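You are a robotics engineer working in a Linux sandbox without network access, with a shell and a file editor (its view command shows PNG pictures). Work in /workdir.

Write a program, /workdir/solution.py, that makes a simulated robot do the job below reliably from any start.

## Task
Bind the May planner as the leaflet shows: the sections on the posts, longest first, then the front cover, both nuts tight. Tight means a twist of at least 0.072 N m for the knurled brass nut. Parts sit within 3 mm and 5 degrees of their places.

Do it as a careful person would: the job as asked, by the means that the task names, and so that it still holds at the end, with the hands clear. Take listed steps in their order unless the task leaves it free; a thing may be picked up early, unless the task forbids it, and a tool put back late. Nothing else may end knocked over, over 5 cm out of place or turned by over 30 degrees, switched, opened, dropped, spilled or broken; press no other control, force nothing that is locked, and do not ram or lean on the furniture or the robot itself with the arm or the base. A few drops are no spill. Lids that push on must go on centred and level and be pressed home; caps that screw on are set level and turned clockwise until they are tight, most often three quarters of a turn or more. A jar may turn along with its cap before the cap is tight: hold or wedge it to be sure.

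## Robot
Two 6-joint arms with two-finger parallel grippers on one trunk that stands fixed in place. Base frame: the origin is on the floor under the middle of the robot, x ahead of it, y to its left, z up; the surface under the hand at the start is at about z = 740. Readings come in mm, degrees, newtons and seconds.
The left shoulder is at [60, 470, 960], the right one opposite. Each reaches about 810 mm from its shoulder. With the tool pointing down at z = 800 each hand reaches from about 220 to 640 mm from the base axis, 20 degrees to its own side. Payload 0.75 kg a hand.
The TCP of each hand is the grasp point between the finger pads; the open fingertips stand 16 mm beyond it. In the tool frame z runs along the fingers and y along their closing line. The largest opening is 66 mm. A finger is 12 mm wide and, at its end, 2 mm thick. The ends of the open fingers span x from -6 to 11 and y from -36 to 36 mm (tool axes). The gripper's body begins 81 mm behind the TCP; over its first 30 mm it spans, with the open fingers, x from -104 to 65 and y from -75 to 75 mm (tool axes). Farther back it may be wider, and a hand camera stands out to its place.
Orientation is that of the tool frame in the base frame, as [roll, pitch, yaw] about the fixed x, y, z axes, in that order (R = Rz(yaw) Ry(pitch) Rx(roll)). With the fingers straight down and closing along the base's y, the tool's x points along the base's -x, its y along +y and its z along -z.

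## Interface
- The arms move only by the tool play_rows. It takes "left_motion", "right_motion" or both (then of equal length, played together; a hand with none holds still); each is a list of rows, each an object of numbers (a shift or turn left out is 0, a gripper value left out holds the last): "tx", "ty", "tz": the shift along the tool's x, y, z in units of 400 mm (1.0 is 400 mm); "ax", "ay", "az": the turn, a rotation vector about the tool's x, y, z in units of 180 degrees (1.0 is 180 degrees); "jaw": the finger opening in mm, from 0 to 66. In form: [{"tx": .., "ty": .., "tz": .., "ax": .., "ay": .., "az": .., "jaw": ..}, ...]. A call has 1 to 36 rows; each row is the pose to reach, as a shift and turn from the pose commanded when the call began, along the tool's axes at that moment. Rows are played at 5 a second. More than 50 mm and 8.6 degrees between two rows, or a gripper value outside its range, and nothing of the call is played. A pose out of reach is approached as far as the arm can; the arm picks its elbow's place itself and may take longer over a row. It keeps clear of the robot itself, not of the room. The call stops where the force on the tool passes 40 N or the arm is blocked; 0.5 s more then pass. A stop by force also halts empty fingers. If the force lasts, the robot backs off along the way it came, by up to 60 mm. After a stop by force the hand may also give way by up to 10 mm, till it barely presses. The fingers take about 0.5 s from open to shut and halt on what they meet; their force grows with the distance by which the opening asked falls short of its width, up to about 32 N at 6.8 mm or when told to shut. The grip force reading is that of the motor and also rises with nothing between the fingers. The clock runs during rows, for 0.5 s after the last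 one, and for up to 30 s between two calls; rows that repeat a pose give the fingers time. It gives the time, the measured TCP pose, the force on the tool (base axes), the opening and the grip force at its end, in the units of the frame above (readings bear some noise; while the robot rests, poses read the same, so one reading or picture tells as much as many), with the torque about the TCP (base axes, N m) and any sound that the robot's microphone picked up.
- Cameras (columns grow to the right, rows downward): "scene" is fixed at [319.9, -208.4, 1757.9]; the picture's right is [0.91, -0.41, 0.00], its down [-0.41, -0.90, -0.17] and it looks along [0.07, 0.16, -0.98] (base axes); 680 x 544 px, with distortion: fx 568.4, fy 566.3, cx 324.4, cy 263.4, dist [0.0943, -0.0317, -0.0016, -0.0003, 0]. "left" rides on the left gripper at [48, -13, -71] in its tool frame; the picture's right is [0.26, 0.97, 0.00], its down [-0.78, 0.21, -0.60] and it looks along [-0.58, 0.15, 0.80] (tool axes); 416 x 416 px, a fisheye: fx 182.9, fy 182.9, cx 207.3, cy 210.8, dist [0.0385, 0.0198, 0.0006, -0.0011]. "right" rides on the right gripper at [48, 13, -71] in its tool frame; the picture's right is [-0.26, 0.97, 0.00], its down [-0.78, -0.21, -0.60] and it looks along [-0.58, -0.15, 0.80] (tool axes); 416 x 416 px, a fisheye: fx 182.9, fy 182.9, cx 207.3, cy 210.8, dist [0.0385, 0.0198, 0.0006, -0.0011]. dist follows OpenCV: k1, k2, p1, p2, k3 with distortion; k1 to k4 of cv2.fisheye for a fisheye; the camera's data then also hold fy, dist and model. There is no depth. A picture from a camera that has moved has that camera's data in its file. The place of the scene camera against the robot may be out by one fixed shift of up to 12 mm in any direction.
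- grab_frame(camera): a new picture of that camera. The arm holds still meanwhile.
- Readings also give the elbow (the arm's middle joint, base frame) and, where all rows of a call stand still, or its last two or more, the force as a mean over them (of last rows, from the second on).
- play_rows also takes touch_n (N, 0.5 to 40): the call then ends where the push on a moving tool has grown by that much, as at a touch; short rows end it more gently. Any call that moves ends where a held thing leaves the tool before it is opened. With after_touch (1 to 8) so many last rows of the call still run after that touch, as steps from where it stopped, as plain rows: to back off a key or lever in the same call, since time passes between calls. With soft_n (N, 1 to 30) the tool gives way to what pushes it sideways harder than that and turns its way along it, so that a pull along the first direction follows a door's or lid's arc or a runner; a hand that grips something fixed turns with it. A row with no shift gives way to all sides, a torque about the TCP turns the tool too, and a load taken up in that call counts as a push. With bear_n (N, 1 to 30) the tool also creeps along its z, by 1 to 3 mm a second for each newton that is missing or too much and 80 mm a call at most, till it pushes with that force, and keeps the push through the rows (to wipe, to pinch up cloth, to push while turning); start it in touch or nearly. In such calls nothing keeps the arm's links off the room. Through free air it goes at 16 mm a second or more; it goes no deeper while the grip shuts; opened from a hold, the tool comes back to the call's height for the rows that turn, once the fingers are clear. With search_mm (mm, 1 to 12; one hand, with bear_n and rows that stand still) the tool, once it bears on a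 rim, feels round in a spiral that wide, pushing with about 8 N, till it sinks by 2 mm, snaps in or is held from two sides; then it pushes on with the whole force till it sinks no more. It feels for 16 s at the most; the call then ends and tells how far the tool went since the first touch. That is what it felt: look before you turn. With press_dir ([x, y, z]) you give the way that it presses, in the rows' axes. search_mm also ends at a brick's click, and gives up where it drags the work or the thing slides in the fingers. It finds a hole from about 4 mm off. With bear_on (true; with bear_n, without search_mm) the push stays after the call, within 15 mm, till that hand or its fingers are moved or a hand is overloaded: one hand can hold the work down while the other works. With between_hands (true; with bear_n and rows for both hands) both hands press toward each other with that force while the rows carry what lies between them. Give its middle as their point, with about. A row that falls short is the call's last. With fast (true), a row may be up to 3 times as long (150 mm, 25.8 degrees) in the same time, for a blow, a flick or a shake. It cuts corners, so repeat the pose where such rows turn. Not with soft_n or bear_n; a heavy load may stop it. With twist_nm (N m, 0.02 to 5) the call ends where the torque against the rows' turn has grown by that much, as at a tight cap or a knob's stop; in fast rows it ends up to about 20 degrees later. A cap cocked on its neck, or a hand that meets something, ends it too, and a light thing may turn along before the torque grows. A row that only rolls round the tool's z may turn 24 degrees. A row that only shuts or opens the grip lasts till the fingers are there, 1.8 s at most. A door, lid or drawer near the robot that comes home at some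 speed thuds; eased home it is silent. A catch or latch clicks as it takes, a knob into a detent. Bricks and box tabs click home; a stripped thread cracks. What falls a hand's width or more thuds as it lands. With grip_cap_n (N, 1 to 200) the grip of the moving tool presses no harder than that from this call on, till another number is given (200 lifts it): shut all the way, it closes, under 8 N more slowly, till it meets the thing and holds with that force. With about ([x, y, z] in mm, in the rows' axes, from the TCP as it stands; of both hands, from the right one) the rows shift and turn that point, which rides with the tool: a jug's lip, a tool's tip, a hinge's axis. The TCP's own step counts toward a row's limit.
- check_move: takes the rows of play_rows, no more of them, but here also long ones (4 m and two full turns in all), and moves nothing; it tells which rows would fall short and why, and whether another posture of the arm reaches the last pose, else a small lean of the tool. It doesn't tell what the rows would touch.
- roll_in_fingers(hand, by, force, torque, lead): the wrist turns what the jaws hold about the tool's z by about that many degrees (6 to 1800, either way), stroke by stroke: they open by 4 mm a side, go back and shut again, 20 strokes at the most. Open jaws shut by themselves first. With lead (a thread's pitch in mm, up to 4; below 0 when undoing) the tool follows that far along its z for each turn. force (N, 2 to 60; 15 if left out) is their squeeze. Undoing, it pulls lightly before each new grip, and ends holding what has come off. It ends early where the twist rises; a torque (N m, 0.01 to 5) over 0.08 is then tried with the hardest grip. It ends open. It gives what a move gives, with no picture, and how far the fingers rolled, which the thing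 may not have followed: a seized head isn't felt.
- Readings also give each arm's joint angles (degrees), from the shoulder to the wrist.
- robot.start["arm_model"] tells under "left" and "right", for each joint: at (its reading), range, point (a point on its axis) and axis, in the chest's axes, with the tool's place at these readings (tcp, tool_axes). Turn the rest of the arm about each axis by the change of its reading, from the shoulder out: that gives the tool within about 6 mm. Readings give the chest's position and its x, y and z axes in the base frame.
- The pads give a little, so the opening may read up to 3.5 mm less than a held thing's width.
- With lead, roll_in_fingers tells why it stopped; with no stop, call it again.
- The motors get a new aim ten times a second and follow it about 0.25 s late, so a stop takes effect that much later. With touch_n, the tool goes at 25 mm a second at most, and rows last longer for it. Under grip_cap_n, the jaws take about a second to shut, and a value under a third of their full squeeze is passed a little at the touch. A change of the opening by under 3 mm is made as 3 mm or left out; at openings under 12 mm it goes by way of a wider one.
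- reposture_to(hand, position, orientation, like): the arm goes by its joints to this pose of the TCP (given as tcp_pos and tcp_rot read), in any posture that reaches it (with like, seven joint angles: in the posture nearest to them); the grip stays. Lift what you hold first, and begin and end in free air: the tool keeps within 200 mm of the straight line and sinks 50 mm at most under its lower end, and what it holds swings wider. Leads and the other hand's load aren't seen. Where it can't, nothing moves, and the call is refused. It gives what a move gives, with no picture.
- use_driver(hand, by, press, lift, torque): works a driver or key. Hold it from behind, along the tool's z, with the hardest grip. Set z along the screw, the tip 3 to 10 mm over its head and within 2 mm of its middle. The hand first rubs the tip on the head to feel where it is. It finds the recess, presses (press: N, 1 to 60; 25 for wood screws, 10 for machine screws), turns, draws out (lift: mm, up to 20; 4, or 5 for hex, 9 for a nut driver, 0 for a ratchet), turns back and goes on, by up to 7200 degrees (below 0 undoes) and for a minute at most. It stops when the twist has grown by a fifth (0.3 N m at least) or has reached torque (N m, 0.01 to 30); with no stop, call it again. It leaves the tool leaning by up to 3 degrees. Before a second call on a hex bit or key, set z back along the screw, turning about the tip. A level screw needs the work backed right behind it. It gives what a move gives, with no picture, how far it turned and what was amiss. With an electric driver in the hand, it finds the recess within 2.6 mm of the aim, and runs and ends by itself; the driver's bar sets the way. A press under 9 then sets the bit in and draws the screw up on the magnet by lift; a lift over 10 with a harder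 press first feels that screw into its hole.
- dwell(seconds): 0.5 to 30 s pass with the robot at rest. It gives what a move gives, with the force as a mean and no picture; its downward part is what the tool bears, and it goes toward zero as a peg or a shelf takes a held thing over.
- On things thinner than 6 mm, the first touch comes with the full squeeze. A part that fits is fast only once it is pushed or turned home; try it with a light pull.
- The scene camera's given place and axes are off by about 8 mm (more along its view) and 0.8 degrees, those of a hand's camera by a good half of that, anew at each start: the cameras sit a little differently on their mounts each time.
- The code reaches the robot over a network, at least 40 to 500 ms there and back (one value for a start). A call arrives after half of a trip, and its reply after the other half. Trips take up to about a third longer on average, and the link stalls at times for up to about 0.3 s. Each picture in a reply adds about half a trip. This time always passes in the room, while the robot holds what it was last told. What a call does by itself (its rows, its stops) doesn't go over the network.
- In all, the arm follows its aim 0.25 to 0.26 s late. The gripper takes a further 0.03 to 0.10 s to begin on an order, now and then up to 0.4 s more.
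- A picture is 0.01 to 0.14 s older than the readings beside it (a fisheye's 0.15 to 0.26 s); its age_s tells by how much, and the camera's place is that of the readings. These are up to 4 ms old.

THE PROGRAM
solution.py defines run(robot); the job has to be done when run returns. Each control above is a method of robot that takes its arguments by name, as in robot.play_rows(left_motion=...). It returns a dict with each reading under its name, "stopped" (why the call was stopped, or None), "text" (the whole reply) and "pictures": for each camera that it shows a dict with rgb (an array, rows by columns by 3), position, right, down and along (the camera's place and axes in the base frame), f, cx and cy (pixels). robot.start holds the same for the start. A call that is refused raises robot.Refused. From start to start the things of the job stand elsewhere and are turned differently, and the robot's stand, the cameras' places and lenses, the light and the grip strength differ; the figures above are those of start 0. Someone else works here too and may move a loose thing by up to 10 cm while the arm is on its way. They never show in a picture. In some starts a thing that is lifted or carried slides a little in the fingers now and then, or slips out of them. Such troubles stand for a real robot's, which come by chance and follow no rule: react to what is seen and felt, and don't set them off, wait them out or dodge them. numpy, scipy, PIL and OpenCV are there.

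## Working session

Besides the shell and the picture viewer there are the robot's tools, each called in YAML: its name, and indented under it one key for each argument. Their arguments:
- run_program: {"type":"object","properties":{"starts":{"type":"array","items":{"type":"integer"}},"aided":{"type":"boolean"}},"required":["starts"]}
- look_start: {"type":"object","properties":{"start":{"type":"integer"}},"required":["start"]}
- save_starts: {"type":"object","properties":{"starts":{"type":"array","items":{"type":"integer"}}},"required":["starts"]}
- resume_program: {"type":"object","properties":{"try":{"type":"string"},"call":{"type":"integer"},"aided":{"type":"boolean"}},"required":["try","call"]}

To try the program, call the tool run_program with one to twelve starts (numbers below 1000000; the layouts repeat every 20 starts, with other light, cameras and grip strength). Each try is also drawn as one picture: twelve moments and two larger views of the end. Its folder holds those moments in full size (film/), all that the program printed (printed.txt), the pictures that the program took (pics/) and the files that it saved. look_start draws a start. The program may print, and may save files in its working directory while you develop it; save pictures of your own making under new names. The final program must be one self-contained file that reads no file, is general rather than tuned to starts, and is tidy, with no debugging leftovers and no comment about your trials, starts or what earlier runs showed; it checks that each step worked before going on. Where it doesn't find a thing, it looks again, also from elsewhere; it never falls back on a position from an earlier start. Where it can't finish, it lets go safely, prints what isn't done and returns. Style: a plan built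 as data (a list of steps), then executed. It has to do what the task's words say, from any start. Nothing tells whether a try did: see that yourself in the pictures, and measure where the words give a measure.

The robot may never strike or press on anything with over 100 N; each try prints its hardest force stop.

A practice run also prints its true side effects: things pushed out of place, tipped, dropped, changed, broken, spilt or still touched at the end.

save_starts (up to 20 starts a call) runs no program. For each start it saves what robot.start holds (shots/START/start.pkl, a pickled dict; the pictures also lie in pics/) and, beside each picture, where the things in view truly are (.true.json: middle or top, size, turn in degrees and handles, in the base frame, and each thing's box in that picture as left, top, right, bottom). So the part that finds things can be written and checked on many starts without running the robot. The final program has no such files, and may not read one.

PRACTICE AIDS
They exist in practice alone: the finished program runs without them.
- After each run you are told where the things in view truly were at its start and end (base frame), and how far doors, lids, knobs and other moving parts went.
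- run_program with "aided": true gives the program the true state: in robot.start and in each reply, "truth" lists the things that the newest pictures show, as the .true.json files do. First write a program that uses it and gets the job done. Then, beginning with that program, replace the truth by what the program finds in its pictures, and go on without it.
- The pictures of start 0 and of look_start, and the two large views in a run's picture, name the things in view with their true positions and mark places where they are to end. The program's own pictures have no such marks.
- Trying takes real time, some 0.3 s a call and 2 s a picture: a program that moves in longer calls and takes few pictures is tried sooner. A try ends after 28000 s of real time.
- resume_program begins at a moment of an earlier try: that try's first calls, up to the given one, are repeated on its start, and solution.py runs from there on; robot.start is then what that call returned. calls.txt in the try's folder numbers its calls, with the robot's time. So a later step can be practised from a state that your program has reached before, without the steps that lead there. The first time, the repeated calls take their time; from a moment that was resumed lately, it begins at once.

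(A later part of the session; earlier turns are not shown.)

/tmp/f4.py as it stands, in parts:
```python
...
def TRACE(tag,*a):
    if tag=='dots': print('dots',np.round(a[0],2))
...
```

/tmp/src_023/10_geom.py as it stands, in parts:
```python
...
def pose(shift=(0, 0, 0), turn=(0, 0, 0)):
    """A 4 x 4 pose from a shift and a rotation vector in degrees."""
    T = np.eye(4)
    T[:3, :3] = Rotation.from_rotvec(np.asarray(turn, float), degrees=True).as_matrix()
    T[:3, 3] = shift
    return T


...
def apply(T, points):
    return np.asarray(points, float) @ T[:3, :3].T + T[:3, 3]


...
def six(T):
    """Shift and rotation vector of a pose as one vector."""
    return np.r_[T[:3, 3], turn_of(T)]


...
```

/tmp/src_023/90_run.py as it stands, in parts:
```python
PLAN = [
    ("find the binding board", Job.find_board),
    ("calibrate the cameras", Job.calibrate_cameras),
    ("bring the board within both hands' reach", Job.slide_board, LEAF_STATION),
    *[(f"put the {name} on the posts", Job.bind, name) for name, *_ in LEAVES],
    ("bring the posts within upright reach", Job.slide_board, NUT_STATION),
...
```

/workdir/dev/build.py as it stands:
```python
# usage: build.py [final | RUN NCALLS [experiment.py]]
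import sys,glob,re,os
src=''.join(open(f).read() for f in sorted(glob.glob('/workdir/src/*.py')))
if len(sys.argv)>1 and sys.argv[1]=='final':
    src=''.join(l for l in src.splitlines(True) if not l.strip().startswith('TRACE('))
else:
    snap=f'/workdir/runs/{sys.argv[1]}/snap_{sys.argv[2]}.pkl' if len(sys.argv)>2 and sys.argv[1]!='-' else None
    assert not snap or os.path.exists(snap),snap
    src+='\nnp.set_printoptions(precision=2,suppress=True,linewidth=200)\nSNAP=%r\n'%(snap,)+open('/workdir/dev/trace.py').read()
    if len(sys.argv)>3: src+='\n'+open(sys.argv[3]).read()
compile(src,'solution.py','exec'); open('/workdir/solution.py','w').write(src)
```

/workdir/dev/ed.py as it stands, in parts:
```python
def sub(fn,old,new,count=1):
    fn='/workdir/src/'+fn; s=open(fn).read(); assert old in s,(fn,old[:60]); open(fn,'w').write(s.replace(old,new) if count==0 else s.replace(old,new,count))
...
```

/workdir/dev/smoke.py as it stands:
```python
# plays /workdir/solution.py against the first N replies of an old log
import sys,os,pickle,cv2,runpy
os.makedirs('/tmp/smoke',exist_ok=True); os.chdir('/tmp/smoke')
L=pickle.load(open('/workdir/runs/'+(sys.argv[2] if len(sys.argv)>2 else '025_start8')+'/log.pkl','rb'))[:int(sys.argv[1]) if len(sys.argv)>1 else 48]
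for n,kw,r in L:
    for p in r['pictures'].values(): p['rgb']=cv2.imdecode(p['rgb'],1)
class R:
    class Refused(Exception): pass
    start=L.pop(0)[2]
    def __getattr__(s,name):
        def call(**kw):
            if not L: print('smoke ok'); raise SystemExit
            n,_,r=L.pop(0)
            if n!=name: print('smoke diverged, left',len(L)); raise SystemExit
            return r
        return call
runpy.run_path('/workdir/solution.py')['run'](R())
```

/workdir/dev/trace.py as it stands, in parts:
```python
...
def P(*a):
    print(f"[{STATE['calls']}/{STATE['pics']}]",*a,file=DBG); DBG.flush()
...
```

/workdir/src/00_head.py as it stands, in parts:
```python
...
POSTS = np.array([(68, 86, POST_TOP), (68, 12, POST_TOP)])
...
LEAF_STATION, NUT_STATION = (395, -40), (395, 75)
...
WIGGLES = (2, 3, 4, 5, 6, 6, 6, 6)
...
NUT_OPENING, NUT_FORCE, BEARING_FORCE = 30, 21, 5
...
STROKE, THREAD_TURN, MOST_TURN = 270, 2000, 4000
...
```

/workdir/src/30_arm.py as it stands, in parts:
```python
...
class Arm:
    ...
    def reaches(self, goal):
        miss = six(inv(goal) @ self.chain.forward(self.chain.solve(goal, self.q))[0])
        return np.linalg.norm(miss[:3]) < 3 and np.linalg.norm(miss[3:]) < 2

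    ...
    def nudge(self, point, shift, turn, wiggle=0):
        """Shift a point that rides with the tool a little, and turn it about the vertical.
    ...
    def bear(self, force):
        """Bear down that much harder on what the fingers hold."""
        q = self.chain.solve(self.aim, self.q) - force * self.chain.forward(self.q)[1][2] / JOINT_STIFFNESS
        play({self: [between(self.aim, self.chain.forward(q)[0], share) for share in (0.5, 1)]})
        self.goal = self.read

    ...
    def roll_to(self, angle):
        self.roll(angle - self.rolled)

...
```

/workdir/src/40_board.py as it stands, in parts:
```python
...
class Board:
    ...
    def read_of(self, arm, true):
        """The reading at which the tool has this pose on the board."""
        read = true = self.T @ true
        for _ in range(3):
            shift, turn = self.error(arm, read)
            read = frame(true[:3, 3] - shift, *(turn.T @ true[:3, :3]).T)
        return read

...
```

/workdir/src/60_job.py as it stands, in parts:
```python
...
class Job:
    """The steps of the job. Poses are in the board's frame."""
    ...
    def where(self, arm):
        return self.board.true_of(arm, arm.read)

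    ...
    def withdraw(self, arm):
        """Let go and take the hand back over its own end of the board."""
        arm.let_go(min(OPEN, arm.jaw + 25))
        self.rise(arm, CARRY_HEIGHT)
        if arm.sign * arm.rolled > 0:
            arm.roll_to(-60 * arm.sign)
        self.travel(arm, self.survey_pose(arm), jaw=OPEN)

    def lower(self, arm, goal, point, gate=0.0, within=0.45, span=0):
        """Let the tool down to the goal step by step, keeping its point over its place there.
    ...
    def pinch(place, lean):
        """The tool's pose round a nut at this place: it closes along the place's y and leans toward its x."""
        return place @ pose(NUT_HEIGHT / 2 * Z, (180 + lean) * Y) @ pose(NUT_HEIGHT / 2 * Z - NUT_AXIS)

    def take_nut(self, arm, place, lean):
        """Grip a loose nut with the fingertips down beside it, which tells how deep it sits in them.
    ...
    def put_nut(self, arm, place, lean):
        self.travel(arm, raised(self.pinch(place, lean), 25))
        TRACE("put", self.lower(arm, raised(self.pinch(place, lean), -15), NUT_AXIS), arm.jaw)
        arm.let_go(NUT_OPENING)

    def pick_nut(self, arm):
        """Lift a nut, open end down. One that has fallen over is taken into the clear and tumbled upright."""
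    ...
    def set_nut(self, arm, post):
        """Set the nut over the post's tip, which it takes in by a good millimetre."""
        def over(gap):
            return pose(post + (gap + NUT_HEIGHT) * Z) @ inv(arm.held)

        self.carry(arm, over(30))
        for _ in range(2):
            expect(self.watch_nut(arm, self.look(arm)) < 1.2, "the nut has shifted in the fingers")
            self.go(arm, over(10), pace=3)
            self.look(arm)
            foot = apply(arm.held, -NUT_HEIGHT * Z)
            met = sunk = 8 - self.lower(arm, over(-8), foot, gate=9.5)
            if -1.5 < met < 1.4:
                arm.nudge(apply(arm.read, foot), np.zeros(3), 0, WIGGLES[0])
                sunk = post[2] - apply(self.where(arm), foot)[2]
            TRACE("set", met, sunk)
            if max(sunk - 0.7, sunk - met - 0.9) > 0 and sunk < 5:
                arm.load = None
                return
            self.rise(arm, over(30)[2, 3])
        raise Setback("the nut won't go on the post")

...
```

```bash
cd /workdir && sed -n 56,90p runs/029_start0/dbg.txt | cut -c1-170; sed -n 73,98p runs/029_start2/dbg.txt | cut -c1-170
```

```text
[58/14] bore 0.024489434861451595
[59/15] nutfit left 40/46 0.36 inn [-2.4  0.2 -0.1  0.   0.   0. ] sig [0.1 0.1 0.2 0.1 0.1 0.1]
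[59/15] in hand [4.43 0.16 4.35]
[63/16] track left 190/194 0.11 at [73. 85. 99.] inn [ 0.9 -0.6  0.6 -0.2  0.1 -0.3] sig [0.1 0.1 0.1]
[63/16] nutfit left 40/46 0.40 inn [-0.4 -0.1  0.1 -0.   0.   0. ] sig [0.1 0.1 0.2 0.1 0.1 0.1]
[63/16] in hand [4.8  0.05 4.23]
[65/17] track left 151/163 0.10 at [72. 87. 78.] inn [-0.1  0.6 -0.3  0.1 -0.1  0.2] sig [0.1 0.1 0.1]
[65/17]   low [-0.7  1.3 16.7] yaw -0.08 push 0.0 lag 0.0
[66/17]   low [ 1.5  0.2 14.9] yaw -0.01 push 0.6 lag 1.7
[67/17]   low [ 0.1 -0.2 11. ] yaw 0.18 push 0.9 lag 1.0
[68/17]   low [-0.2 -0.5 10. ] yaw 0.08 push -0.7 lag 1.3
[69/17]   low [-1.1  0.7  7.9] yaw 0.07 push -0.7 lag 0.0
[70/17]   low [-0.4 -0.1  5.8] yaw -0.02 push 2.0 lag 0.0
[71/17]   low [-0.2 -0.1  5.8] yaw -0.02 push 4.6 lag 1.5
[72/17]   low [ 0.2 -0.2  5.3] yaw -0.01 push 5.4 lag 2.2
[72/17] set 2.7033416433683684 2.7033416433683684
[72/17] DROP check ok 0
[77/17]   low [ 3.6 -3.9 48.5] yaw -0.25 push 0.0 lag 0.0
[78/17]   low [ 2.5 -3.3 43.8] yaw -0.25 push -2.3 lag 0.0
[79/17]   low [ 1.5 -1.6 40.5] yaw -0.25 push -0.4 lag 0.3
[80/17]   low [ 1.1 -1.6 37.1] yaw -0.15 push -1.0 lag 0.3
[81/17]   low [ 0.   0.  32.1] yaw 0.35 push -3.7 lag 0.0
[82/17]   low [-0.2 -0.2 29.5] yaw 0.15 push -3.5 lag 0.9
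[83/17]   low [ 0.2 -0.4 26.4] yaw 0.16 push -2.6 lag 1.1
[84/17]   low [ 0.3 -0.8 23.2] yaw 0.05 push -3.2 lag 1.2
[85/17]   low [ 0.   0.4 20.2] yaw -0.04 push -0.7 lag 1.5
[86/17]   low [ 0.2  0.3 19.8] yaw 0.06 push 6.5 lag 4.3
[86/17] put 19.83824680945445 9.0
[92/18] track left 94/153 0.20 at [-63. 151. 130.] inn [ 5.6 -3.6  8.2 -0.4  0.8  0.8] sig [0.6 0.6 0.3]
[94/19] sight S 0.80 I 0.79 L 0.80 14/40 [-74.7 161.6   0.3  -0. ]
[94/19] SETBACK the nut isn't where it was
[103/21] track left 88/105 0.15 at [ -1. 373. 169.] inn [-6.2 -7.8  0.4  0.   0.1  0.2] sig [0.6 0.4 0.3]
[103/21] track right 112/118 0.14 at [   1. -375.  178.] inn [-3.8 -7.9  1.1 -0.1  0.1  0.2] sig [0.6 0.5 0.6]
[103/21] board [395.3  77.8 748.7   0.    0.   -0.2]
[103/21] step check 1
[78/17] in hand [2.83 0.16 4.32]
[82/18] track left 216/218 0.19 at [72. 88. 98.] inn [ 1.2  1.1  0.7 -0.2 -0.1  0.1] sig [0.1 0.1 0.1]
[82/18] nutfit left 42/46 0.43 inn [-0.2 -0.  -0.1 -0.   0.   0. ] sig [0.1 0.1 0.2 0.1 0.1 0.1]
[82/18] in hand [3.08 0.13 4.38]
[84/19] track left 188/198 0.18 at [71. 85. 81.] inn [-0.1 -0.1 -0.1 -0.1  0.  -0. ] sig [0.1 0.1 0.1]
[84/19]   low [ 0.2 -0.7 19.6] yaw -0.20 push 0.0 lag 0.0
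[85/19]   low [-0.2 -1.  17.2] yaw -0.07 push -0.5 lag 1.1
[86/19]   low [-1.4  1.  13.1] yaw 0.03 push -1.3 lag 0.2
[87/19]   low [-0.7  0.3  9.3] yaw 0.13 push -0.7 lag 0.0
[88/19]   low [ 0.8 -0.7  8.7] yaw 0.13 push -0.5 lag 0.0
[89/19]   low [-0.2 -0.4  7.8] yaw 0.13 push -1.2 lag 0.0
[90/19]   low [-0.7 -0.1  7. ] yaw 0.03 push -1.0 lag 0.7
[91/19]   low [-0.5  0.3  6.5] yaw -0.16 push -0.7 lag 1.6
[92/19]   low [-0.3  0.3  6.3] yaw -0.16 push 3.1 lag 2.5
[93/19]   low [-0.1  0.2  6.2] yaw -0.16 push 5.3 lag 3.4
[93/19] set 1.7618508266384438 1.7618508266384438
[93/19] DROP check ok 0
[96/19]   low [ 5.3 -4.  45.8] yaw -0.37 push 0.0 lag 0.0
[97/19]   low [ 3.3 -3.8 43.1] yaw -0.08 push -0.4 lag 0.7
[98/19]   low [ 0.5 -1.8 38.8] yaw -0.08 push -0.3 lag 0.0
[99/19]   low [-0.2 -0.6 36.4] yaw 0.02 push 1.2 lag 1.1
[100/19]   low [-0.9 -0.6 32.6] yaw -0.18 push -1.5 lag 0.6
[101/19]   low [-1.1 -0.6 29.6] yaw -0.18 push 0.9 lag 1.0
[102/19] SETBACK stopped in row 4 (left hand): the held thing left the tool; the commanded pose is now the measured one
[111/21] track left 108/131 0.19 at [  3. 381. 177.] inn [ 5.3 -7.2  0.5 -0.1  0.1 -0.1] sig [0.6 0.3 0.3]
[111/21] track right 106/124 0.11 at [   2. -376.  179.] inn [ 4.4 -7.2  1.3 -0.2  0.  -0. ] sig [0.5 0.3 0.3]
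```

```bash
cd /workdir && cat dev/ed.py && python - <<'E'
import sys; sys.path.insert(0,'dev')
from ed import *
sub('src/60_job.py','''        """Set the nut over the post's tip, which it takes in by a good millimetre."""
''','''        """Set the nut over the post's tip, which it takes in by a good millimetre.

        A nut that has met the tip is never lifted again: it may have caught the thread and take the planner along.
        """
''')
sub('src/60_job.py','''            met = sunk = 8 - self.lower(arm, over(-8), foot, gate=9.5)
            if -1.5 < met < 1.4:
                arm.nudge(apply(arm.read, foot), np.zeros(3), 0, WIGGLES[0])
                sunk = post[2] - apply(self.where(arm), foot)[2]
            TRACE("set", met, sunk)
            if max(sunk - 0.7, sunk - met - 0.9) > 0 and sunk < 5:
                arm.load = None
                return
''','''            sunk = 8 - self.lower(arm, over(-8), foot, gate=9.5)
            TRACE("set", sunk, 0)
            if -1.5 < sunk < 5:
                arm.load = None
                if sunk < 1.4:
                    arm.nudge(apply(arm.read, foot), np.zeros(3), 0, WIGGLES[0])
                return
''')
E
cat > dev/e14.py <<'E'
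# nut recoveries without leaves: a nut is laid over (or turned upside down), has to be stood up again; the last of each nut's rounds ends on a post
def lay(job,k):
    arm=job.left
    r=np.random.default_rng(int(abs(job.robot.start['left_tcp_pos'][0])*10)+k)
    job.pick_nut(arm); P('DROP picked upright',k)
    c=pose((-75,150,0),45*Z); job.put_nut(arm,c,0)
    spot=pose((r.uniform(-70,-20),r.uniform(20,120),0),r.uniform(-10,100)*Z); way=(30,-45) if k!=1 else (-40,35)
    job.take_nut(arm,c,way[0])
    if k==2:
        job.put_nut(arm,c,way[1]); job.take_nut(arm,c,way[0]); spot=pose(spot[:3,3],45*Z)
    if not arm.reaches(job.board.read_of(arm,job.pinch(spot,way[1]))): spot=pose(spot[:3,3],45*Z)
    job.put_nut(arm,spot,way[1]); P('DROP laid',k,six(spot).round(0)); job.withdraw(arm)
def post(job,n):
    arm=job.left
    job.pick_nut(arm); job.set_nut(arm,POSTS[n]); P('DROP on post',n)
    job.turned[n]=0; arm.bear(BEARING_FORCE/2); arm.roll_to(STROKE/2); arm.bear(-BEARING_FORCE); job.withdraw(arm)
PLAN[2:]=[("slide",Job.slide_board,NUT_STATION),("lay 0",lay,0),("lay 1",lay,1),("post 0",post,0),("lay 2",lay,2),("post 1",post,1)]
ATTEMPTS=4
E
python dev/build.py - - dev/e14.py && python dev/smoke.py 50 | tail -3
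```

```text
def sub(fn,old,new,count=1):
    fn='/workdir/src/'+fn; s=open(fn).read(); assert old in s,(fn,old[:60]); open(fn,'w').write(s.replace(old,new) if count==0 else s.replace(old,new,count))
def cut(fn,start,end,new):
    fn='/workdir/src/'+fn; s=open(fn).read(); a=s.index(start); b=s.index(end,a) if end else len(s); open(fn,'w').write(s[:a]+new+s[b:])
smoke diverged, left 19Traceback (most recent call last):
  File "<stdin>", line 3, in <module>
  File "/workdir/dev/ed.py", line 2, in sub
    fn='/workdir/src/'+fn; s=open(fn).read(); assert old in s,(fn,old[:60]); open(fn,'w').write(s.replace(old,new) if count==0 else s.replace(old,new,count))
                             ~~~~^^^^
FileNotFoundError: [Errno 2] No such file or directory: '/workdir/src/src/60_job.py'
```

```bash
cd /workdir && cat dev/smoke.py && python - <<'E'
import sys; sys.path.insert(0,'dev')
from ed import *
sub('60_job.py','''        """Set the nut over the post's tip, which it takes in by a good millimetre."""
''','''        """Set the nut over the post's tip, which it takes in by a good millimetre.

        A nut that has met the tip is never lifted again: it may have caught the thread and take the planner along.
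        """
''')
sub('60_job.py','''            met = sunk = 8 - self.lower(arm, over(-8), foot, gate=9.5)
            if -1.5 < met < 1.4:
                arm.nudge(apply(arm.read, foot), np.zeros(3), 0, WIGGLES[0])
                sunk = post[2] - apply(self.where(arm), foot)[2]
            TRACE("set", met, sunk)
            if max(sunk - 0.7, sunk - met - 0.9) > 0 and sunk < 5:
                arm.load = None
                return
''','''            sunk = 8 - self.lower(arm, over(-8), foot, gate=9.5)
            TRACE("set", sunk, 0)
            if -1.5 < sunk < 5:
                arm.load = None
                if sunk < 1.4:
                    arm.nudge(apply(arm.read, foot), np.zeros(3), 0, WIGGLES[0])
                return
''')
E
python dev/build.py - - dev/e14.py && python dev/smoke.py 50 | tail -3
```

```text
# plays /workdir/solution.py against the first N replies of an old log
import sys,os,pickle,cv2,runpy
os.makedirs('/tmp/smoke',exist_ok=True); os.chdir('/tmp/smoke')
L=pickle.load(open('/workdir/runs/'+(sys.argv[2] if len(sys.argv)>2 else '025_start8')+'/log.pkl','rb'))[:int(sys.argv[1]) if len(sys.argv)>1 else 48]
for n,kw,r in L:
    for p in r['pictures'].values(): p['rgb']=cv2.imdecode(p['rgb'],1)
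class R:
    class Refused(Exception): pass
    start=L.pop(0)[2]
    def __getattr__(s,name):
        def call(**kw):
            if not L: print('smoke ok'); raise SystemExit
            n,_,r=L.pop(0)
            if n!=name: print('smoke diverged, left',len(L)); raise SystemExit
            return r
        return call
runpy.run_path('/workdir/solution.py')['run'](R())
smoke diverged, left 19
```

```bash
cd /workdir && python dev/build.py && python dev/smoke.py 50 | tail -3; python dev/build.py - - dev/e14.py
```

```text
smoke ok
```

run_program:
  starts: [0,2,20,37,8,5]

```text
start 0: the program ran to its end; ended at 837 s after 476 calls; force stops 0; side effects: none; picture: runs/030_start0/film.png
truly, at the start (base frame, mm): blue planner section middle [397.0, 230.0, 760.0], turned -90.0 degrees; purple planner section middle [313.0, -280.0, 760.0], turned -90.0 degrees; orange planner section middle [483.0, -280.0, 760.0], turned -90.0 degrees; yellow planner section middle [567.0, 230.0, 760.0], turned -90.0 degrees; green planner section middle [312.0, 230.0, 760.0], turned -90.0 degrees; red planner section middle [568.0, -280.0, 760.0], turned -90.0 degrees; pink planner section middle [398.0, -280.0, 760.0], turned -90.0 degrees; planner front cover middle [482.0, 230.0, 759.0], turned -90.0 degrees; knurled brass nut middle [380.0, 15.0, 755.0], turned 90.0 degrees; knurled brass nut middle [380.0, -65.0, 755.0], turned 90.0 degrees; binding board middle [440.0, -25.0, 752.0], turned -90.0 degrees; planner back board middle [490.0, -25.0, 781.0], turned -90.0 degrees
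truly, at the end (base frame, mm): blue planner section middle [356.0, 345.0, 760.0], turned -80.0 degrees; purple planner section middle [268.0, -178.0, 760.0], turned -90.0 degrees; orange planner section middle [435.0, -179.0, 760.0], turned -91.0 degrees; yellow planner section middle [527.0, 328.0, 760.0], turned -91.0 degrees; green planner section middle [273.0, 332.0, 760.0], turned -91.0 degrees; red planner section middle [520.0, -181.0, 760.0], turned -91.0 degrees; pink planner section middle [350.0, -178.0, 760.0], turned -91.0 degrees; planner front cover middle [442.0, 331.0, 759.0], turned -91.0 degrees; knurled brass nut middle [324.0, 215.0, 756.0], turned -159.0 degrees; knurled brass nut middle [320.0, 235.0, 755.0], turned 112.0 degrees; ink pad block middle [560.0, 722.0, 752.0], turned -90.0 degrees; planner back board middle [446.0, 76.0, 781.0], turned -91.0 degrees; binding board middle [396.0, 76.0, 752.0], turned -91.0 degrees
Trying to lay 1: the fingers didn't get down beside the nut
Trying to lay 1: the fingers didn't get down beside the nut
Trying to lay 1: the fingers didn't get down beside the nut
Trying to lay 1: the fingers didn't get down beside the nut
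Not done: lay 1; post 0; lay 2; post 1

start 2: the program ran to its end; ended at 1483 s after 805 calls; force stops 0; side effects: none; picture: runs/030_start2/film.png
truly, at the start (base frame, mm): blue planner section middle [498.0, 230.0, 760.0], turned -90.0 degrees; purple planner section middle [413.0, -280.0, 760.0], turned -90.0 degrees; orange planner section middle [583.0, -280.0, 760.0], turned -90.0 degrees; yellow planner section middle [668.0, 230.0, 760.0], turned -90.0 degrees; green planner section middle [413.0, 230.0, 760.0], turned -90.0 degrees; red planner section middle [667.0, -280.0, 760.0], turned -90.0 degrees; pink planner section middle [497.0, -280.0, 760.0], turned -90.0 degrees; planner front cover middle [582.0, 230.0, 759.0], turned -90.0 degrees; knurled brass nut middle [480.0, 15.0, 755.0], turned 90.0 degrees; knurled brass nut middle [480.0, -65.0, 755.0], turned 90.0 degrees; binding board middle [540.0, -25.0, 752.0], turned -90.0 degrees; planner back board middle [590.0, -25.0, 781.0], turned -90.0 degrees
truly, at the end (base frame, mm): blue planner section middle [360.0, 333.0, 761.0], turned -71.0 degrees; purple planner section middle [287.0, -179.0, 760.0], turned -89.0 degrees; orange planner section middle [452.0, -180.0, 760.0], turned -90.0 degrees; yellow planner section middle [542.0, 326.0, 760.0], turned -91.0 degrees; green planner section middle [284.0, 331.0, 760.0], turned -90.0 degrees; red planner section middle [541.0, -182.0, 760.0], turned -90.0 degrees; pink planner section middle [365.0, -178.0, 760.0], turned -90.0 degrees; planner front cover middle [452.0, 331.0, 759.0], turned -90.0 degrees; knurled brass nut middle [475.0, 89.0, 805.0], turned -62.0 degrees; knurled brass nut middle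 [475.0, 163.0, 805.0], turned 169.0 degrees; ink pad block middle [660.0, 722.0, 752.0], turned -90.0 degrees; planner back board middle [457.0, 77.0, 781.0], turned -90.0 degrees; binding board middle [407.0, 77.0, 752.0], turned -90.0 degrees
The planner is bound.

start 20: the program ran to its end; ended at 563 s after 362 calls; force stops 0; side effects: none; picture: runs/030_start20/film.png
truly, at the start (base frame, mm): blue planner section middle [398.0, 230.0, 760.0], turned -90.0 degrees; purple planner section middle [313.0, -280.0, 760.0], turned -90.0 degrees; orange planner section middle [483.0, -280.0, 760.0], turned -90.0 degrees; yellow planner section middle [568.0, 230.0, 760.0], turned -90.0 degrees; green planner section middle [313.0, 230.0, 760.0], turned -90.0 degrees; red planner section middle [567.0, -280.0, 760.0], turned -90.0 degrees; pink planner section middle [397.0, -280.0, 760.0], turned -90.0 degrees; planner front cover middle [482.0, 230.0, 759.0], turned -90.0 degrees; knurled brass nut middle [380.0, 15.0, 755.0], turned 90.0 degrees; knurled brass nut middle [380.0, -65.0, 755.0], turned 90.0 degrees; binding board middle [440.0, -25.0, 752.0], turned -90.0 degrees; planner back board middle [490.0, -25.0, 781.0], turned -90.0 degrees
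truly, at the end (base frame, mm): 
Trying to lay 1: the fingers didn't get down beside the nut
Trying to lay 1: the fingers didn't get down beside the nut
Trying to lay 1: the fingers didn't get down beside the nut
Trying to lay 1: the fingers didn't get down beside the nut
Not done: lay 1; post 0; lay 2; post 1

start 37: the program ran to its end; ended at 1953 s after 1279 calls; force stops 0; side effects: none; picture: runs/030_start37/film.png
truly, at the start (base frame, mm): blue planner section middle [397.0, 180.0, 760.0], turned -90.0 degrees; purple planner section middle [313.0, -330.0, 760.0], turned -90.0 degrees; orange planner section middle [483.0, -330.0, 760.0], turned -90.0 degrees; yellow planner section middle [567.0, 180.0, 760.0], turned -90.0 degrees; green planner section middle [312.0, 180.0, 760.0], turned -90.0 degrees; red planner section middle [568.0, -330.0, 760.0], turned -90.0 degrees; pink planner section middle [398.0, -330.0, 760.0], turned -90.0 degrees; planner front cover middle [482.0, 180.0, 759.0], turned -90.0 degrees; knurled brass nut middle [380.0, -35.0, 755.0], turned 90.0 degrees; knurled brass nut middle [380.0, -115.0, 755.0], turned 90.0 degrees; binding board middle [440.0, -75.0, 752.0], turned -90.0 degrees; planner back board middle [490.0, -75.0, 781.0], turned -90.0 degrees
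truly, at the end (base frame, mm): blue planner section middle [353.0, 336.0, 760.0], turned -74.0 degrees; purple planner section middle [273.0, -177.0, 760.0], turned -90.0 degrees; orange planner section middle [440.0, -177.0, 760.0], turned -90.0 degrees; yellow planner section middle [527.0, 331.0, 760.0], turned -90.0 degrees; green planner section middle [273.0, 333.0, 760.0], turned -90.0 degrees; red planner section middle [524.0, -179.0, 760.0], turned -90.0 degrees; pink planner section middle [355.0, -176.0, 760.0], turned -90.0 degrees; planner front cover middle [442.0, 333.0, 759.0], turned -90.0 degrees; knurled brass nut middle [466.0, 163.0, 805.0], turned -58.0 degrees; knurled brass nut middle [466.0, 89.0, 805.0], turned 116.0 degrees; ink pad block middle [560.0, 672.0, 752.0], turned -90.0 degrees; planner back board middle [448.0, 78.0, 781.0], turned -90.0 degrees; binding board middle [398.0, 78.0, 752.0], turned -90.0 degrees
solution.py:392: RuntimeWarning: divide by zero encountered in divide
  contrast = np.clip((bright - dark) / (bright + dark + 20), -0.2, 0.4)
Trying to lay 1: the fingers didn't get down beside the nut
Trying to lay 1: the fingers didn't get down beside the nut
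The planner is bound.

start 8: the program ran to its end; ended at 1630 s after 906 calls; force stops 0; side effects: none; picture: runs/030_start8/film.png
truly, at the start (base frame, mm): blue planner section middle [398.0, 230.0, 760.0], turned -90.0 degrees; purple planner section middle [313.0, -280.0, 760.0], turned -90.0 degrees; orange planner section middle [483.0, -280.0, 760.0], turned -90.0 degrees; yellow planner section middle [568.0, 230.0, 760.0], turned -90.0 degrees; green planner section middle [313.0, 230.0, 760.0], turned -90.0 degrees; red planner section middle [567.0, -280.0, 760.0], turned -90.0 degrees; pink planner section middle [397.0, -280.0, 760.0], turned -90.0 degrees; planner front cover middle [482.0, 230.0, 759.0], turned -90.0 degrees; knurled brass nut middle [380.0, 15.0, 755.0], turned 90.0 degrees; knurled brass nut middle [380.0, -65.0, 755.0], turned 90.0 degrees; binding board middle [440.0, -25.0, 752.0], turned -90.0 degrees; planner back board middle [490.0, -25.0, 781.0], turned -90.0 degrees
truly, at the end (base frame, mm): blue planner section middle [353.0, 339.0, 760.0], turned -78.0 degrees; purple planner section middle [269.0, -177.0, 760.0], turned -90.0 degrees; orange planner section middle [438.0, -178.0, 760.0], turned -90.0 degrees; yellow planner section middle [524.0, 332.0, 760.0], turned -90.0 degrees; green planner section middle [269.0, 333.0, 760.0], turned -90.0 degrees; red planner section middle [522.0, -178.0, 760.0], turned -90.0 degrees; pink planner section middle [353.0, -177.0, 760.0], turned -90.0 degrees; planner front cover middle [439.0, 332.0, 759.0], turned -90.0 degrees; knurled brass nut middle [464.0, 163.0, 805.0], turned 29.0 degrees; knurled brass nut middle [463.0, 89.0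, 805.0], turned -112.0 degrees; ink pad block middle [560.0, 722.0, 752.0], turned -90.0 degrees; planner back board middle [445.0, 77.0, 781.0], turned -90.0 degrees; binding board middle [396.0, 77.0, 752.0], turned -90.0 degrees
Trying to lay 0: the nut isn't where it was
Trying to lay 1: stopped in row 1 (left hand): the held thing left the tool; the commanded pose is now the measured one
The planner is bound.

start 5: the program ran to its end; ended at 589 s after 356 calls; force stops 0; side effects: none; picture: runs/030_start5/film.png
truly, at the start (base frame, mm): blue planner section middle [498.0, 230.0, 760.0], turned -90.0 degrees; purple planner section middle [413.0, -280.0, 760.0], turned -90.0 degrees; orange planner section middle [583.0, -280.0, 760.0], turned -90.0 degrees; yellow planner section middle [668.0, 230.0, 760.0], turned -90.0 degrees; green planner section middle [413.0, 230.0, 760.0], turned -90.0 degrees; red planner section middle [668.0, -280.0, 760.0], turned -90.0 degrees; pink planner section middle [498.0, -280.0, 760.0], turned -90.0 degrees; planner front cover middle [582.0, 230.0, 759.0], turned -90.0 degrees; knurled brass nut middle [480.0, 15.0, 755.0], turned 90.0 degrees; knurled brass nut middle [494.0, -59.0, 755.0], turned 49.0 degrees; binding board middle [540.0, -25.0, 752.0], turned -90.0 degrees; planner back board middle [590.0, -25.0, 781.0], turned -90.0 degrees
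truly, at the end (base frame, mm): blue planner section middle [365.0, 334.0, 760.0], turned -92.0 degrees; purple planner section middle [290.0, -186.0, 760.0], turned -88.0 degrees; orange planner section middle [456.0, -183.0, 760.0], turned -88.0 degrees; yellow planner section middle [534.0, 325.0, 760.0], turned -89.0 degrees; green planner section middle [276.0, 324.0, 760.0], turned -89.0 degrees; red planner section middle [545.0, -184.0, 760.0], turned -89.0 degrees; pink planner section middle [369.0, -183.0, 760.0], turned -89.0 degrees; planner front cover middle [444.0, 328.0, 759.0], turned -89.0 degrees; knurled brass nut middle [319.0, 189.0, 755.0], turned -149.0 degrees; knurled brass nut middle [335.0, 203.0, 756.0], turned 135.0 degrees; planner back board middle [455.0, 74.0, 781.0], turned -89.0 degrees; binding board middle [405.0, 73.0, 752.0], turned -89.0 degrees; ink pad block middle [660.0, 722.0, 752.0], turned -90.0 degrees
Trying to lay 1: the fingers didn't get down beside the nut
Trying to lay 1: the nut can't be made out in the fingers
Trying to lay 1: the fingers didn't get down beside the nut
Trying to lay 1: the nut isn't where it was
Not done: lay 1; post 0; lay 2; post 1
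```

```bash
cd /workdir && for s in 0 20 5; do echo == $s; grep -E "DROP|SETBACK| set |short|put|nut\?|bore|sight|step" runs/030_start$s/dbg.txt | cut -c1-130 | awk '!/sight/ || 1' | grep -v "sight" | sed -n 5,44p; done
```

```text
== 0
[37/11] nut? (np.float64(-60.0), np.float64(-41.0), 0) 0.33651203 37 44 0.354450643080348 True
[37/11] nut? (np.float64(-60.0), np.float64(40.0), 0) 0.31302014 39 40 0.429320777649975 True
[37/11] nut? (np.float64(164.0), np.float64(25.0), 0) 0.14345196 11 54 0.08191596575222852 False
[37/11] nut? (np.float64(164.0), np.float64(37.0), 0) 0.13877507 14 54 0.28667504570424757 False
[37/11] nut? (np.float64(164.0), np.float64(60.0), 0) 0.13421573 13 54 0.1297282193499774 False
[37/11] nut? (np.float64(164.0), np.float64(73.0), 0) 0.1311641 15 54 0.14944475759855994 False
[56/14] short 7.398881173410146 True [-59.2   39.65   0.     0.     0.     0.  ]
[57/14] bore 0.023741249677479745
[60/15] DROP picked upright 0
[70/15] put 15.097252092705642 15.3
[89/18] short 10.197063327748621 True [-72.29 142.63   0.     0.     0.    45.  ]
[90/18] bore 0.039467290915416293
[98/18] put 26.483851966755886 15.3
[100/18] DROP laid 0 [-41. 119.   0.   0.   0.  57.]
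[104/18] step lay 1
[106/19] nut? (np.float64(-60.0), np.float64(-41.0), 0) 0.33495465 36 44 0.3929429218845814 True
[106/19] nut? (np.float64(-46.0), np.float64(127.0), 0) 0.21723427 46 46 0.4680526397306164 True
[106/19] nut? (np.float64(164.0), np.float64(20.0), 0) 0.13888301 16 54 0.19063295126716495 False
[106/19] nut? (np.float64(164.0), np.float64(31.0), 0) 0.13906308 15 54 0.27158528723992964 False
[106/19] nut? (np.float64(164.0), np.float64(45.0), 0) 0.12512076 16 54 0.1973021551357978 False
[106/19] nut? (np.float64(164.0), np.float64(54.0), 0) 0.124502845 16 54 0.2700207385609333 False
[123/22] short 7.678195621531035 False [-46.94 126.59   0.     0.     0.   -32.  ]
[124/22] bore 0.18859930190288965
[135/22] put 15.787967725994957 11.6
[155/25] short 10.144346597077842 False [-69.9  146.89   0.     0.     0.    45.66]
[156/25] bore 0.13748378873209377
[164/25] put 25.636540902299892 14.4
[170/26] nut? (np.float64(-60.0), np.float64(-41.0), 0) 0.33758762 42 44 0.23872349563589212 True
[170/26] nut? (np.float64(164.0), np.float64(23.0), 0) 0.14074787 16 54 0.262415410364264 False
[170/26] nut? (np.float64(164.0), np.float64(50.0), 0) 0.11744868 16 54 0.16141020696062236 False
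[170/26] nut? (np.float64(164.0), np.float64(65.0), 0) 0.11470644 16 54 0.2338368512299023 False
[170/26] nut? (np.float64(164.0), np.float64(79.0), 0) 0.12535056 16 54 0.20880894103582787 False
[170/26] nut? (np.float64(164.0), np.float64(107.0), 0) 0.11892081 17 54 0.28042021729098765 False
[189/29] short 7.901128889715558 True [-59.42 -40.26   0.     0.     0.     0.  ]
[190/29] bore 0.015515814474863731
[193/30] DROP picked upright 1
[201/30] put 27.616225632215695 15.3
[216/33] short 21.31053957313383 False [-72.13 139.86   0.     0.     0.    30.11]
[216/33] SETBACK the fingers didn't get down beside the nut
[228/36] nut? (np.float64(-73.0), np.float64(141.0), 0) 0.24005118 36 54 0.38166189076533324 False
== 20
[39/11] nut? (np.float64(-60.0), np.float64(-41.0), 0) 0.34571457 44 44 0.44936244817937 True
[39/11] nut? (np.float64(-60.0), np.float64(40.0), 0) 0.32331774 40 40 0.3382279180416215 True
[39/11] nut? (np.float64(164.0), np.float64(21.0), 0) 0.15547766 16 54 0.1303959379160237 False
[39/11] nut? (np.float64(164.0), np.float64(33.0), 0) 0.1483153 15 54 0.2070437566325622 False
[39/11] nut? (np.float64(164.0), np.float64(60.0), 0) 0.13187106 17 54 0.2736452488910175 False
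[39/11] nut? (np.float64(164.0), np.float64(77.0), 0) 0.13549997 16 54 0.1767549839389441 False
[61/14] short 7.889217856023439 True [-59.53  39.79   0.     0.     0.     0.  ]
[62/14] bore 0.01892154793154753
[65/15] DROP picked upright 0
[75/15] put 15.298856494900605 15.1
[93/18] short 10.612272643946104 True [-74.21 144.8    0.     0.     0.    45.  ]
[94/18] bore 0.03279075634808357
[102/18] put 28.119330032807632 15.1
[104/18] DROP laid 0 [-21.  39.   0.   0.   0.  33.]
[108/18] step lay 1
[110/19] nut? (np.float64(-60.0), np.float64(-41.0), 0) 0.35623524 43 44 0.37892315591652664 True
[110/19] nut? (np.float64(-20.0), np.float64(49.0), 0) 0.2038456 38 54 0.2726870228279117 False
[110/19] nut? (np.float64(164.0), np.float64(12.0), 0) 0.15156353 16 54 0.2149881218034141 False
[110/19] nut? (np.float64(164.0), np.float64(25.0), 0) 0.1530355 13 54 0.13379965794983315 False
[110/19] nut? (np.float64(164.0), np.float64(51.0), 0) 0.1297312 14 54 0.2798384728537522 False
[110/19] nut? (np.float64(164.0), np.float64(64.0), 0) 0.13546361 17 54 0.16943460504614635 False
[128/22] short 7.6967835408086565 False [-21.84  50.16   0.     0.     0.    30.6 ]
[129/22] bore 0.17001168015445
[141/22] put 15.109684332087312 14.3
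[161/25] short 10.685039161355531 False [-72.88 144.71   0.     0.     0.    44.8 ]
[162/25] bore 0.14679026491823957
[170/25] put 26.08911559055651 14.5
[176/26] nut? (np.float64(-60.0), np.float64(-41.0), 0) 0.35158825 43 44 0.3378979282348225 True
[176/26] nut? (np.float64(164.0), np.float64(27.0), 0) 0.15049584 16 54 0.22885862625864312 False
[176/26] nut? (np.float64(164.0), np.float64(54.0), 0) 0.13866511 16 54 0.2366712541063013 False
[176/26] nut? (np.float64(164.0), np.float64(68.0), 0) 0.13733153 17 54 0.2317322743020538 False
[176/26] nut? (np.float64(164.0), np.float64(83.0), 0) 0.13234079 16 54 0.21719689133802256 False
[176/26] nut? (np.float64(164.0), np.float64(111.0), 0) 0.12661082 16 54 0.25681768783181785 False
[194/29] short 7.3293075987168415 True [-61.72 -40.81   0.     0.     0.     0.  ]
[195/29] bore 0.016092295828275316
[198/30] DROP picked upright 1
[207/30] put 26.940646672384123 15.1
[221/33] short 18.145226528223834 True [-76.83 160.05   0.     0.     0.    45.  ]
[221/33] SETBACK the fingers didn't get down beside the nut
[233/36] nut? (np.float64(-71.0), np.float64(139.0), 0) 0.25765428 46 54 0.4343618561844672 False
== 5
[60/13] nut? (np.float64(-60.0), np.float64(40.0), 0) 0.31731823 33 40 0.3659888788279619 True
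[60/13] nut? (np.float64(-46.0), np.float64(-35.0), 0) 0.33738703 40 42 0.37805526127839645 True
[60/13] nut? (np.float64(164.0), np.float64(34.0), 0) 0.13628376 15 54 0.24307635049086856 False
[60/13] nut? (np.float64(164.0), np.float64(55.0), 0) 0.14374477 16 54 0.2740343103686175 False
[60/13] nut? (np.float64(164.0), np.float64(72.0), 0) 0.14145492 15 54 0.3126604555252555 False
[60/13] nut? (np.float64(164.0), np.float64(95.0), 0) 0.13561599 18 54 0.22722004569789261 False
[77/16] short 7.538792336279101 True [-56.17  41.62   0.     0.     0.     0.  ]
[78/16] bore 0.0200820370480602
[81/17] DROP picked upright 0
[91/17] put 14.960192084655173 15.2
[114/20] short 7.87158138835821 True [-73.1  144.89   0.     0.     0.    45.  ]
[115/20] bore 0.023091667194826398
[127/20] put 8.4627509981355 15.3
[129/20] DROP laid 0 [-46.  81.   0.   0.   0.  84.]
[135/20] step lay 1
[137/21] nut? (np.float64(-46.0), np.float64(-34.0), 0) 0.3337438 27 42 0.394671525609691 True
[137/21] nut? (np.float64(-40.0), np.float64(70.0), 0) 0.2192995 25 44 0.31968088829740143 True
[137/21] nut? (np.float64(164.0), np.float64(34.0), 0) 0.14123312 17 54 0.32862965356902746 False
[137/21] nut? (np.float64(164.0), np.float64(53.0), 0) 0.15116633 16 54 0.1737785583948786 False
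[137/21] nut? (np.float64(164.0), np.float64(69.0), 0) 0.141419 16 54 0.17780249108297608 False
[137/21] nut? (np.float64(164.0), np.float64(81.0), 0) 0.14117137 16 54 0.2664684434613691 False
[155/24] short 7.36047352979617 True [-42.65 -32.71   0.     0.     0.     0.  ]
[156/24] bore 0.013164617189717653
[159/25] DROP picked upright 1
[172/25] put 13.854829213437135 15.2
[193/28] short 13.763886125439825 True [-71.84 147.21   0.     0.     0.    45.  ]
[193/28] SETBACK the fingers didn't get down beside the nut
[205/31] nut? (np.float64(-40.0), np.float64(70.0), 0) 0.21532445 26 44 0.27740406809429907 True
[205/31] nut? (np.float64(164.0), np.float64(49.0), 0) 0.14320941 15 54 0.1689414078926654 False
[205/31] nut? (np.float64(164.0), np.float64(61.0), 0) 0.14044926 14 54 0.27021808796975283 False
[205/31] nut? (np.float64(164.0), np.float64(86.0), 0) 0.13867533 16 54 0.32328628445515556 False
[205/31] nut? (np.float64(164.0), np.float64(99.0), 0) 0.13664588 16 54 0.178473757500958 False
[205/31] nut? (np.float64(164.0), np.float64(111.0), 0) 0.13918646 18 54 0.20856739327814022 False
[207/32] nut? (np.float64(-73.0), np.float64(140.0), 0) 0.17015931 47 50 0.37895464653072614 True
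[207/32] nut? (np.float64(-40.0), np.float64(70.0), 0) 0.23818809 45 48 0.4457527921362023 True
[207/32] nut? (np.float64(164.0), np.float64(-48.0), 0) 0.13165551 15 54 0.15212710247907513 False
[207/32] nut? (np.float64(164.0), np.float64(-25.0), 0) 0.12838385 17 54 0.2341705270676296 False
[207/32] nut? (np.float64(164.0), np.float64(-9.0), 0) 0.123228095 16 54 0.1988942754701761 False
[207/32] nut? (np.float64(164.0), np.float64(10.0), 0) 0.12929147 17 54 0.1985186571247335 False
[225/35] short 12.892652897020142 True [-67.58 149.78   0.     0.     0.     0.  ]
```

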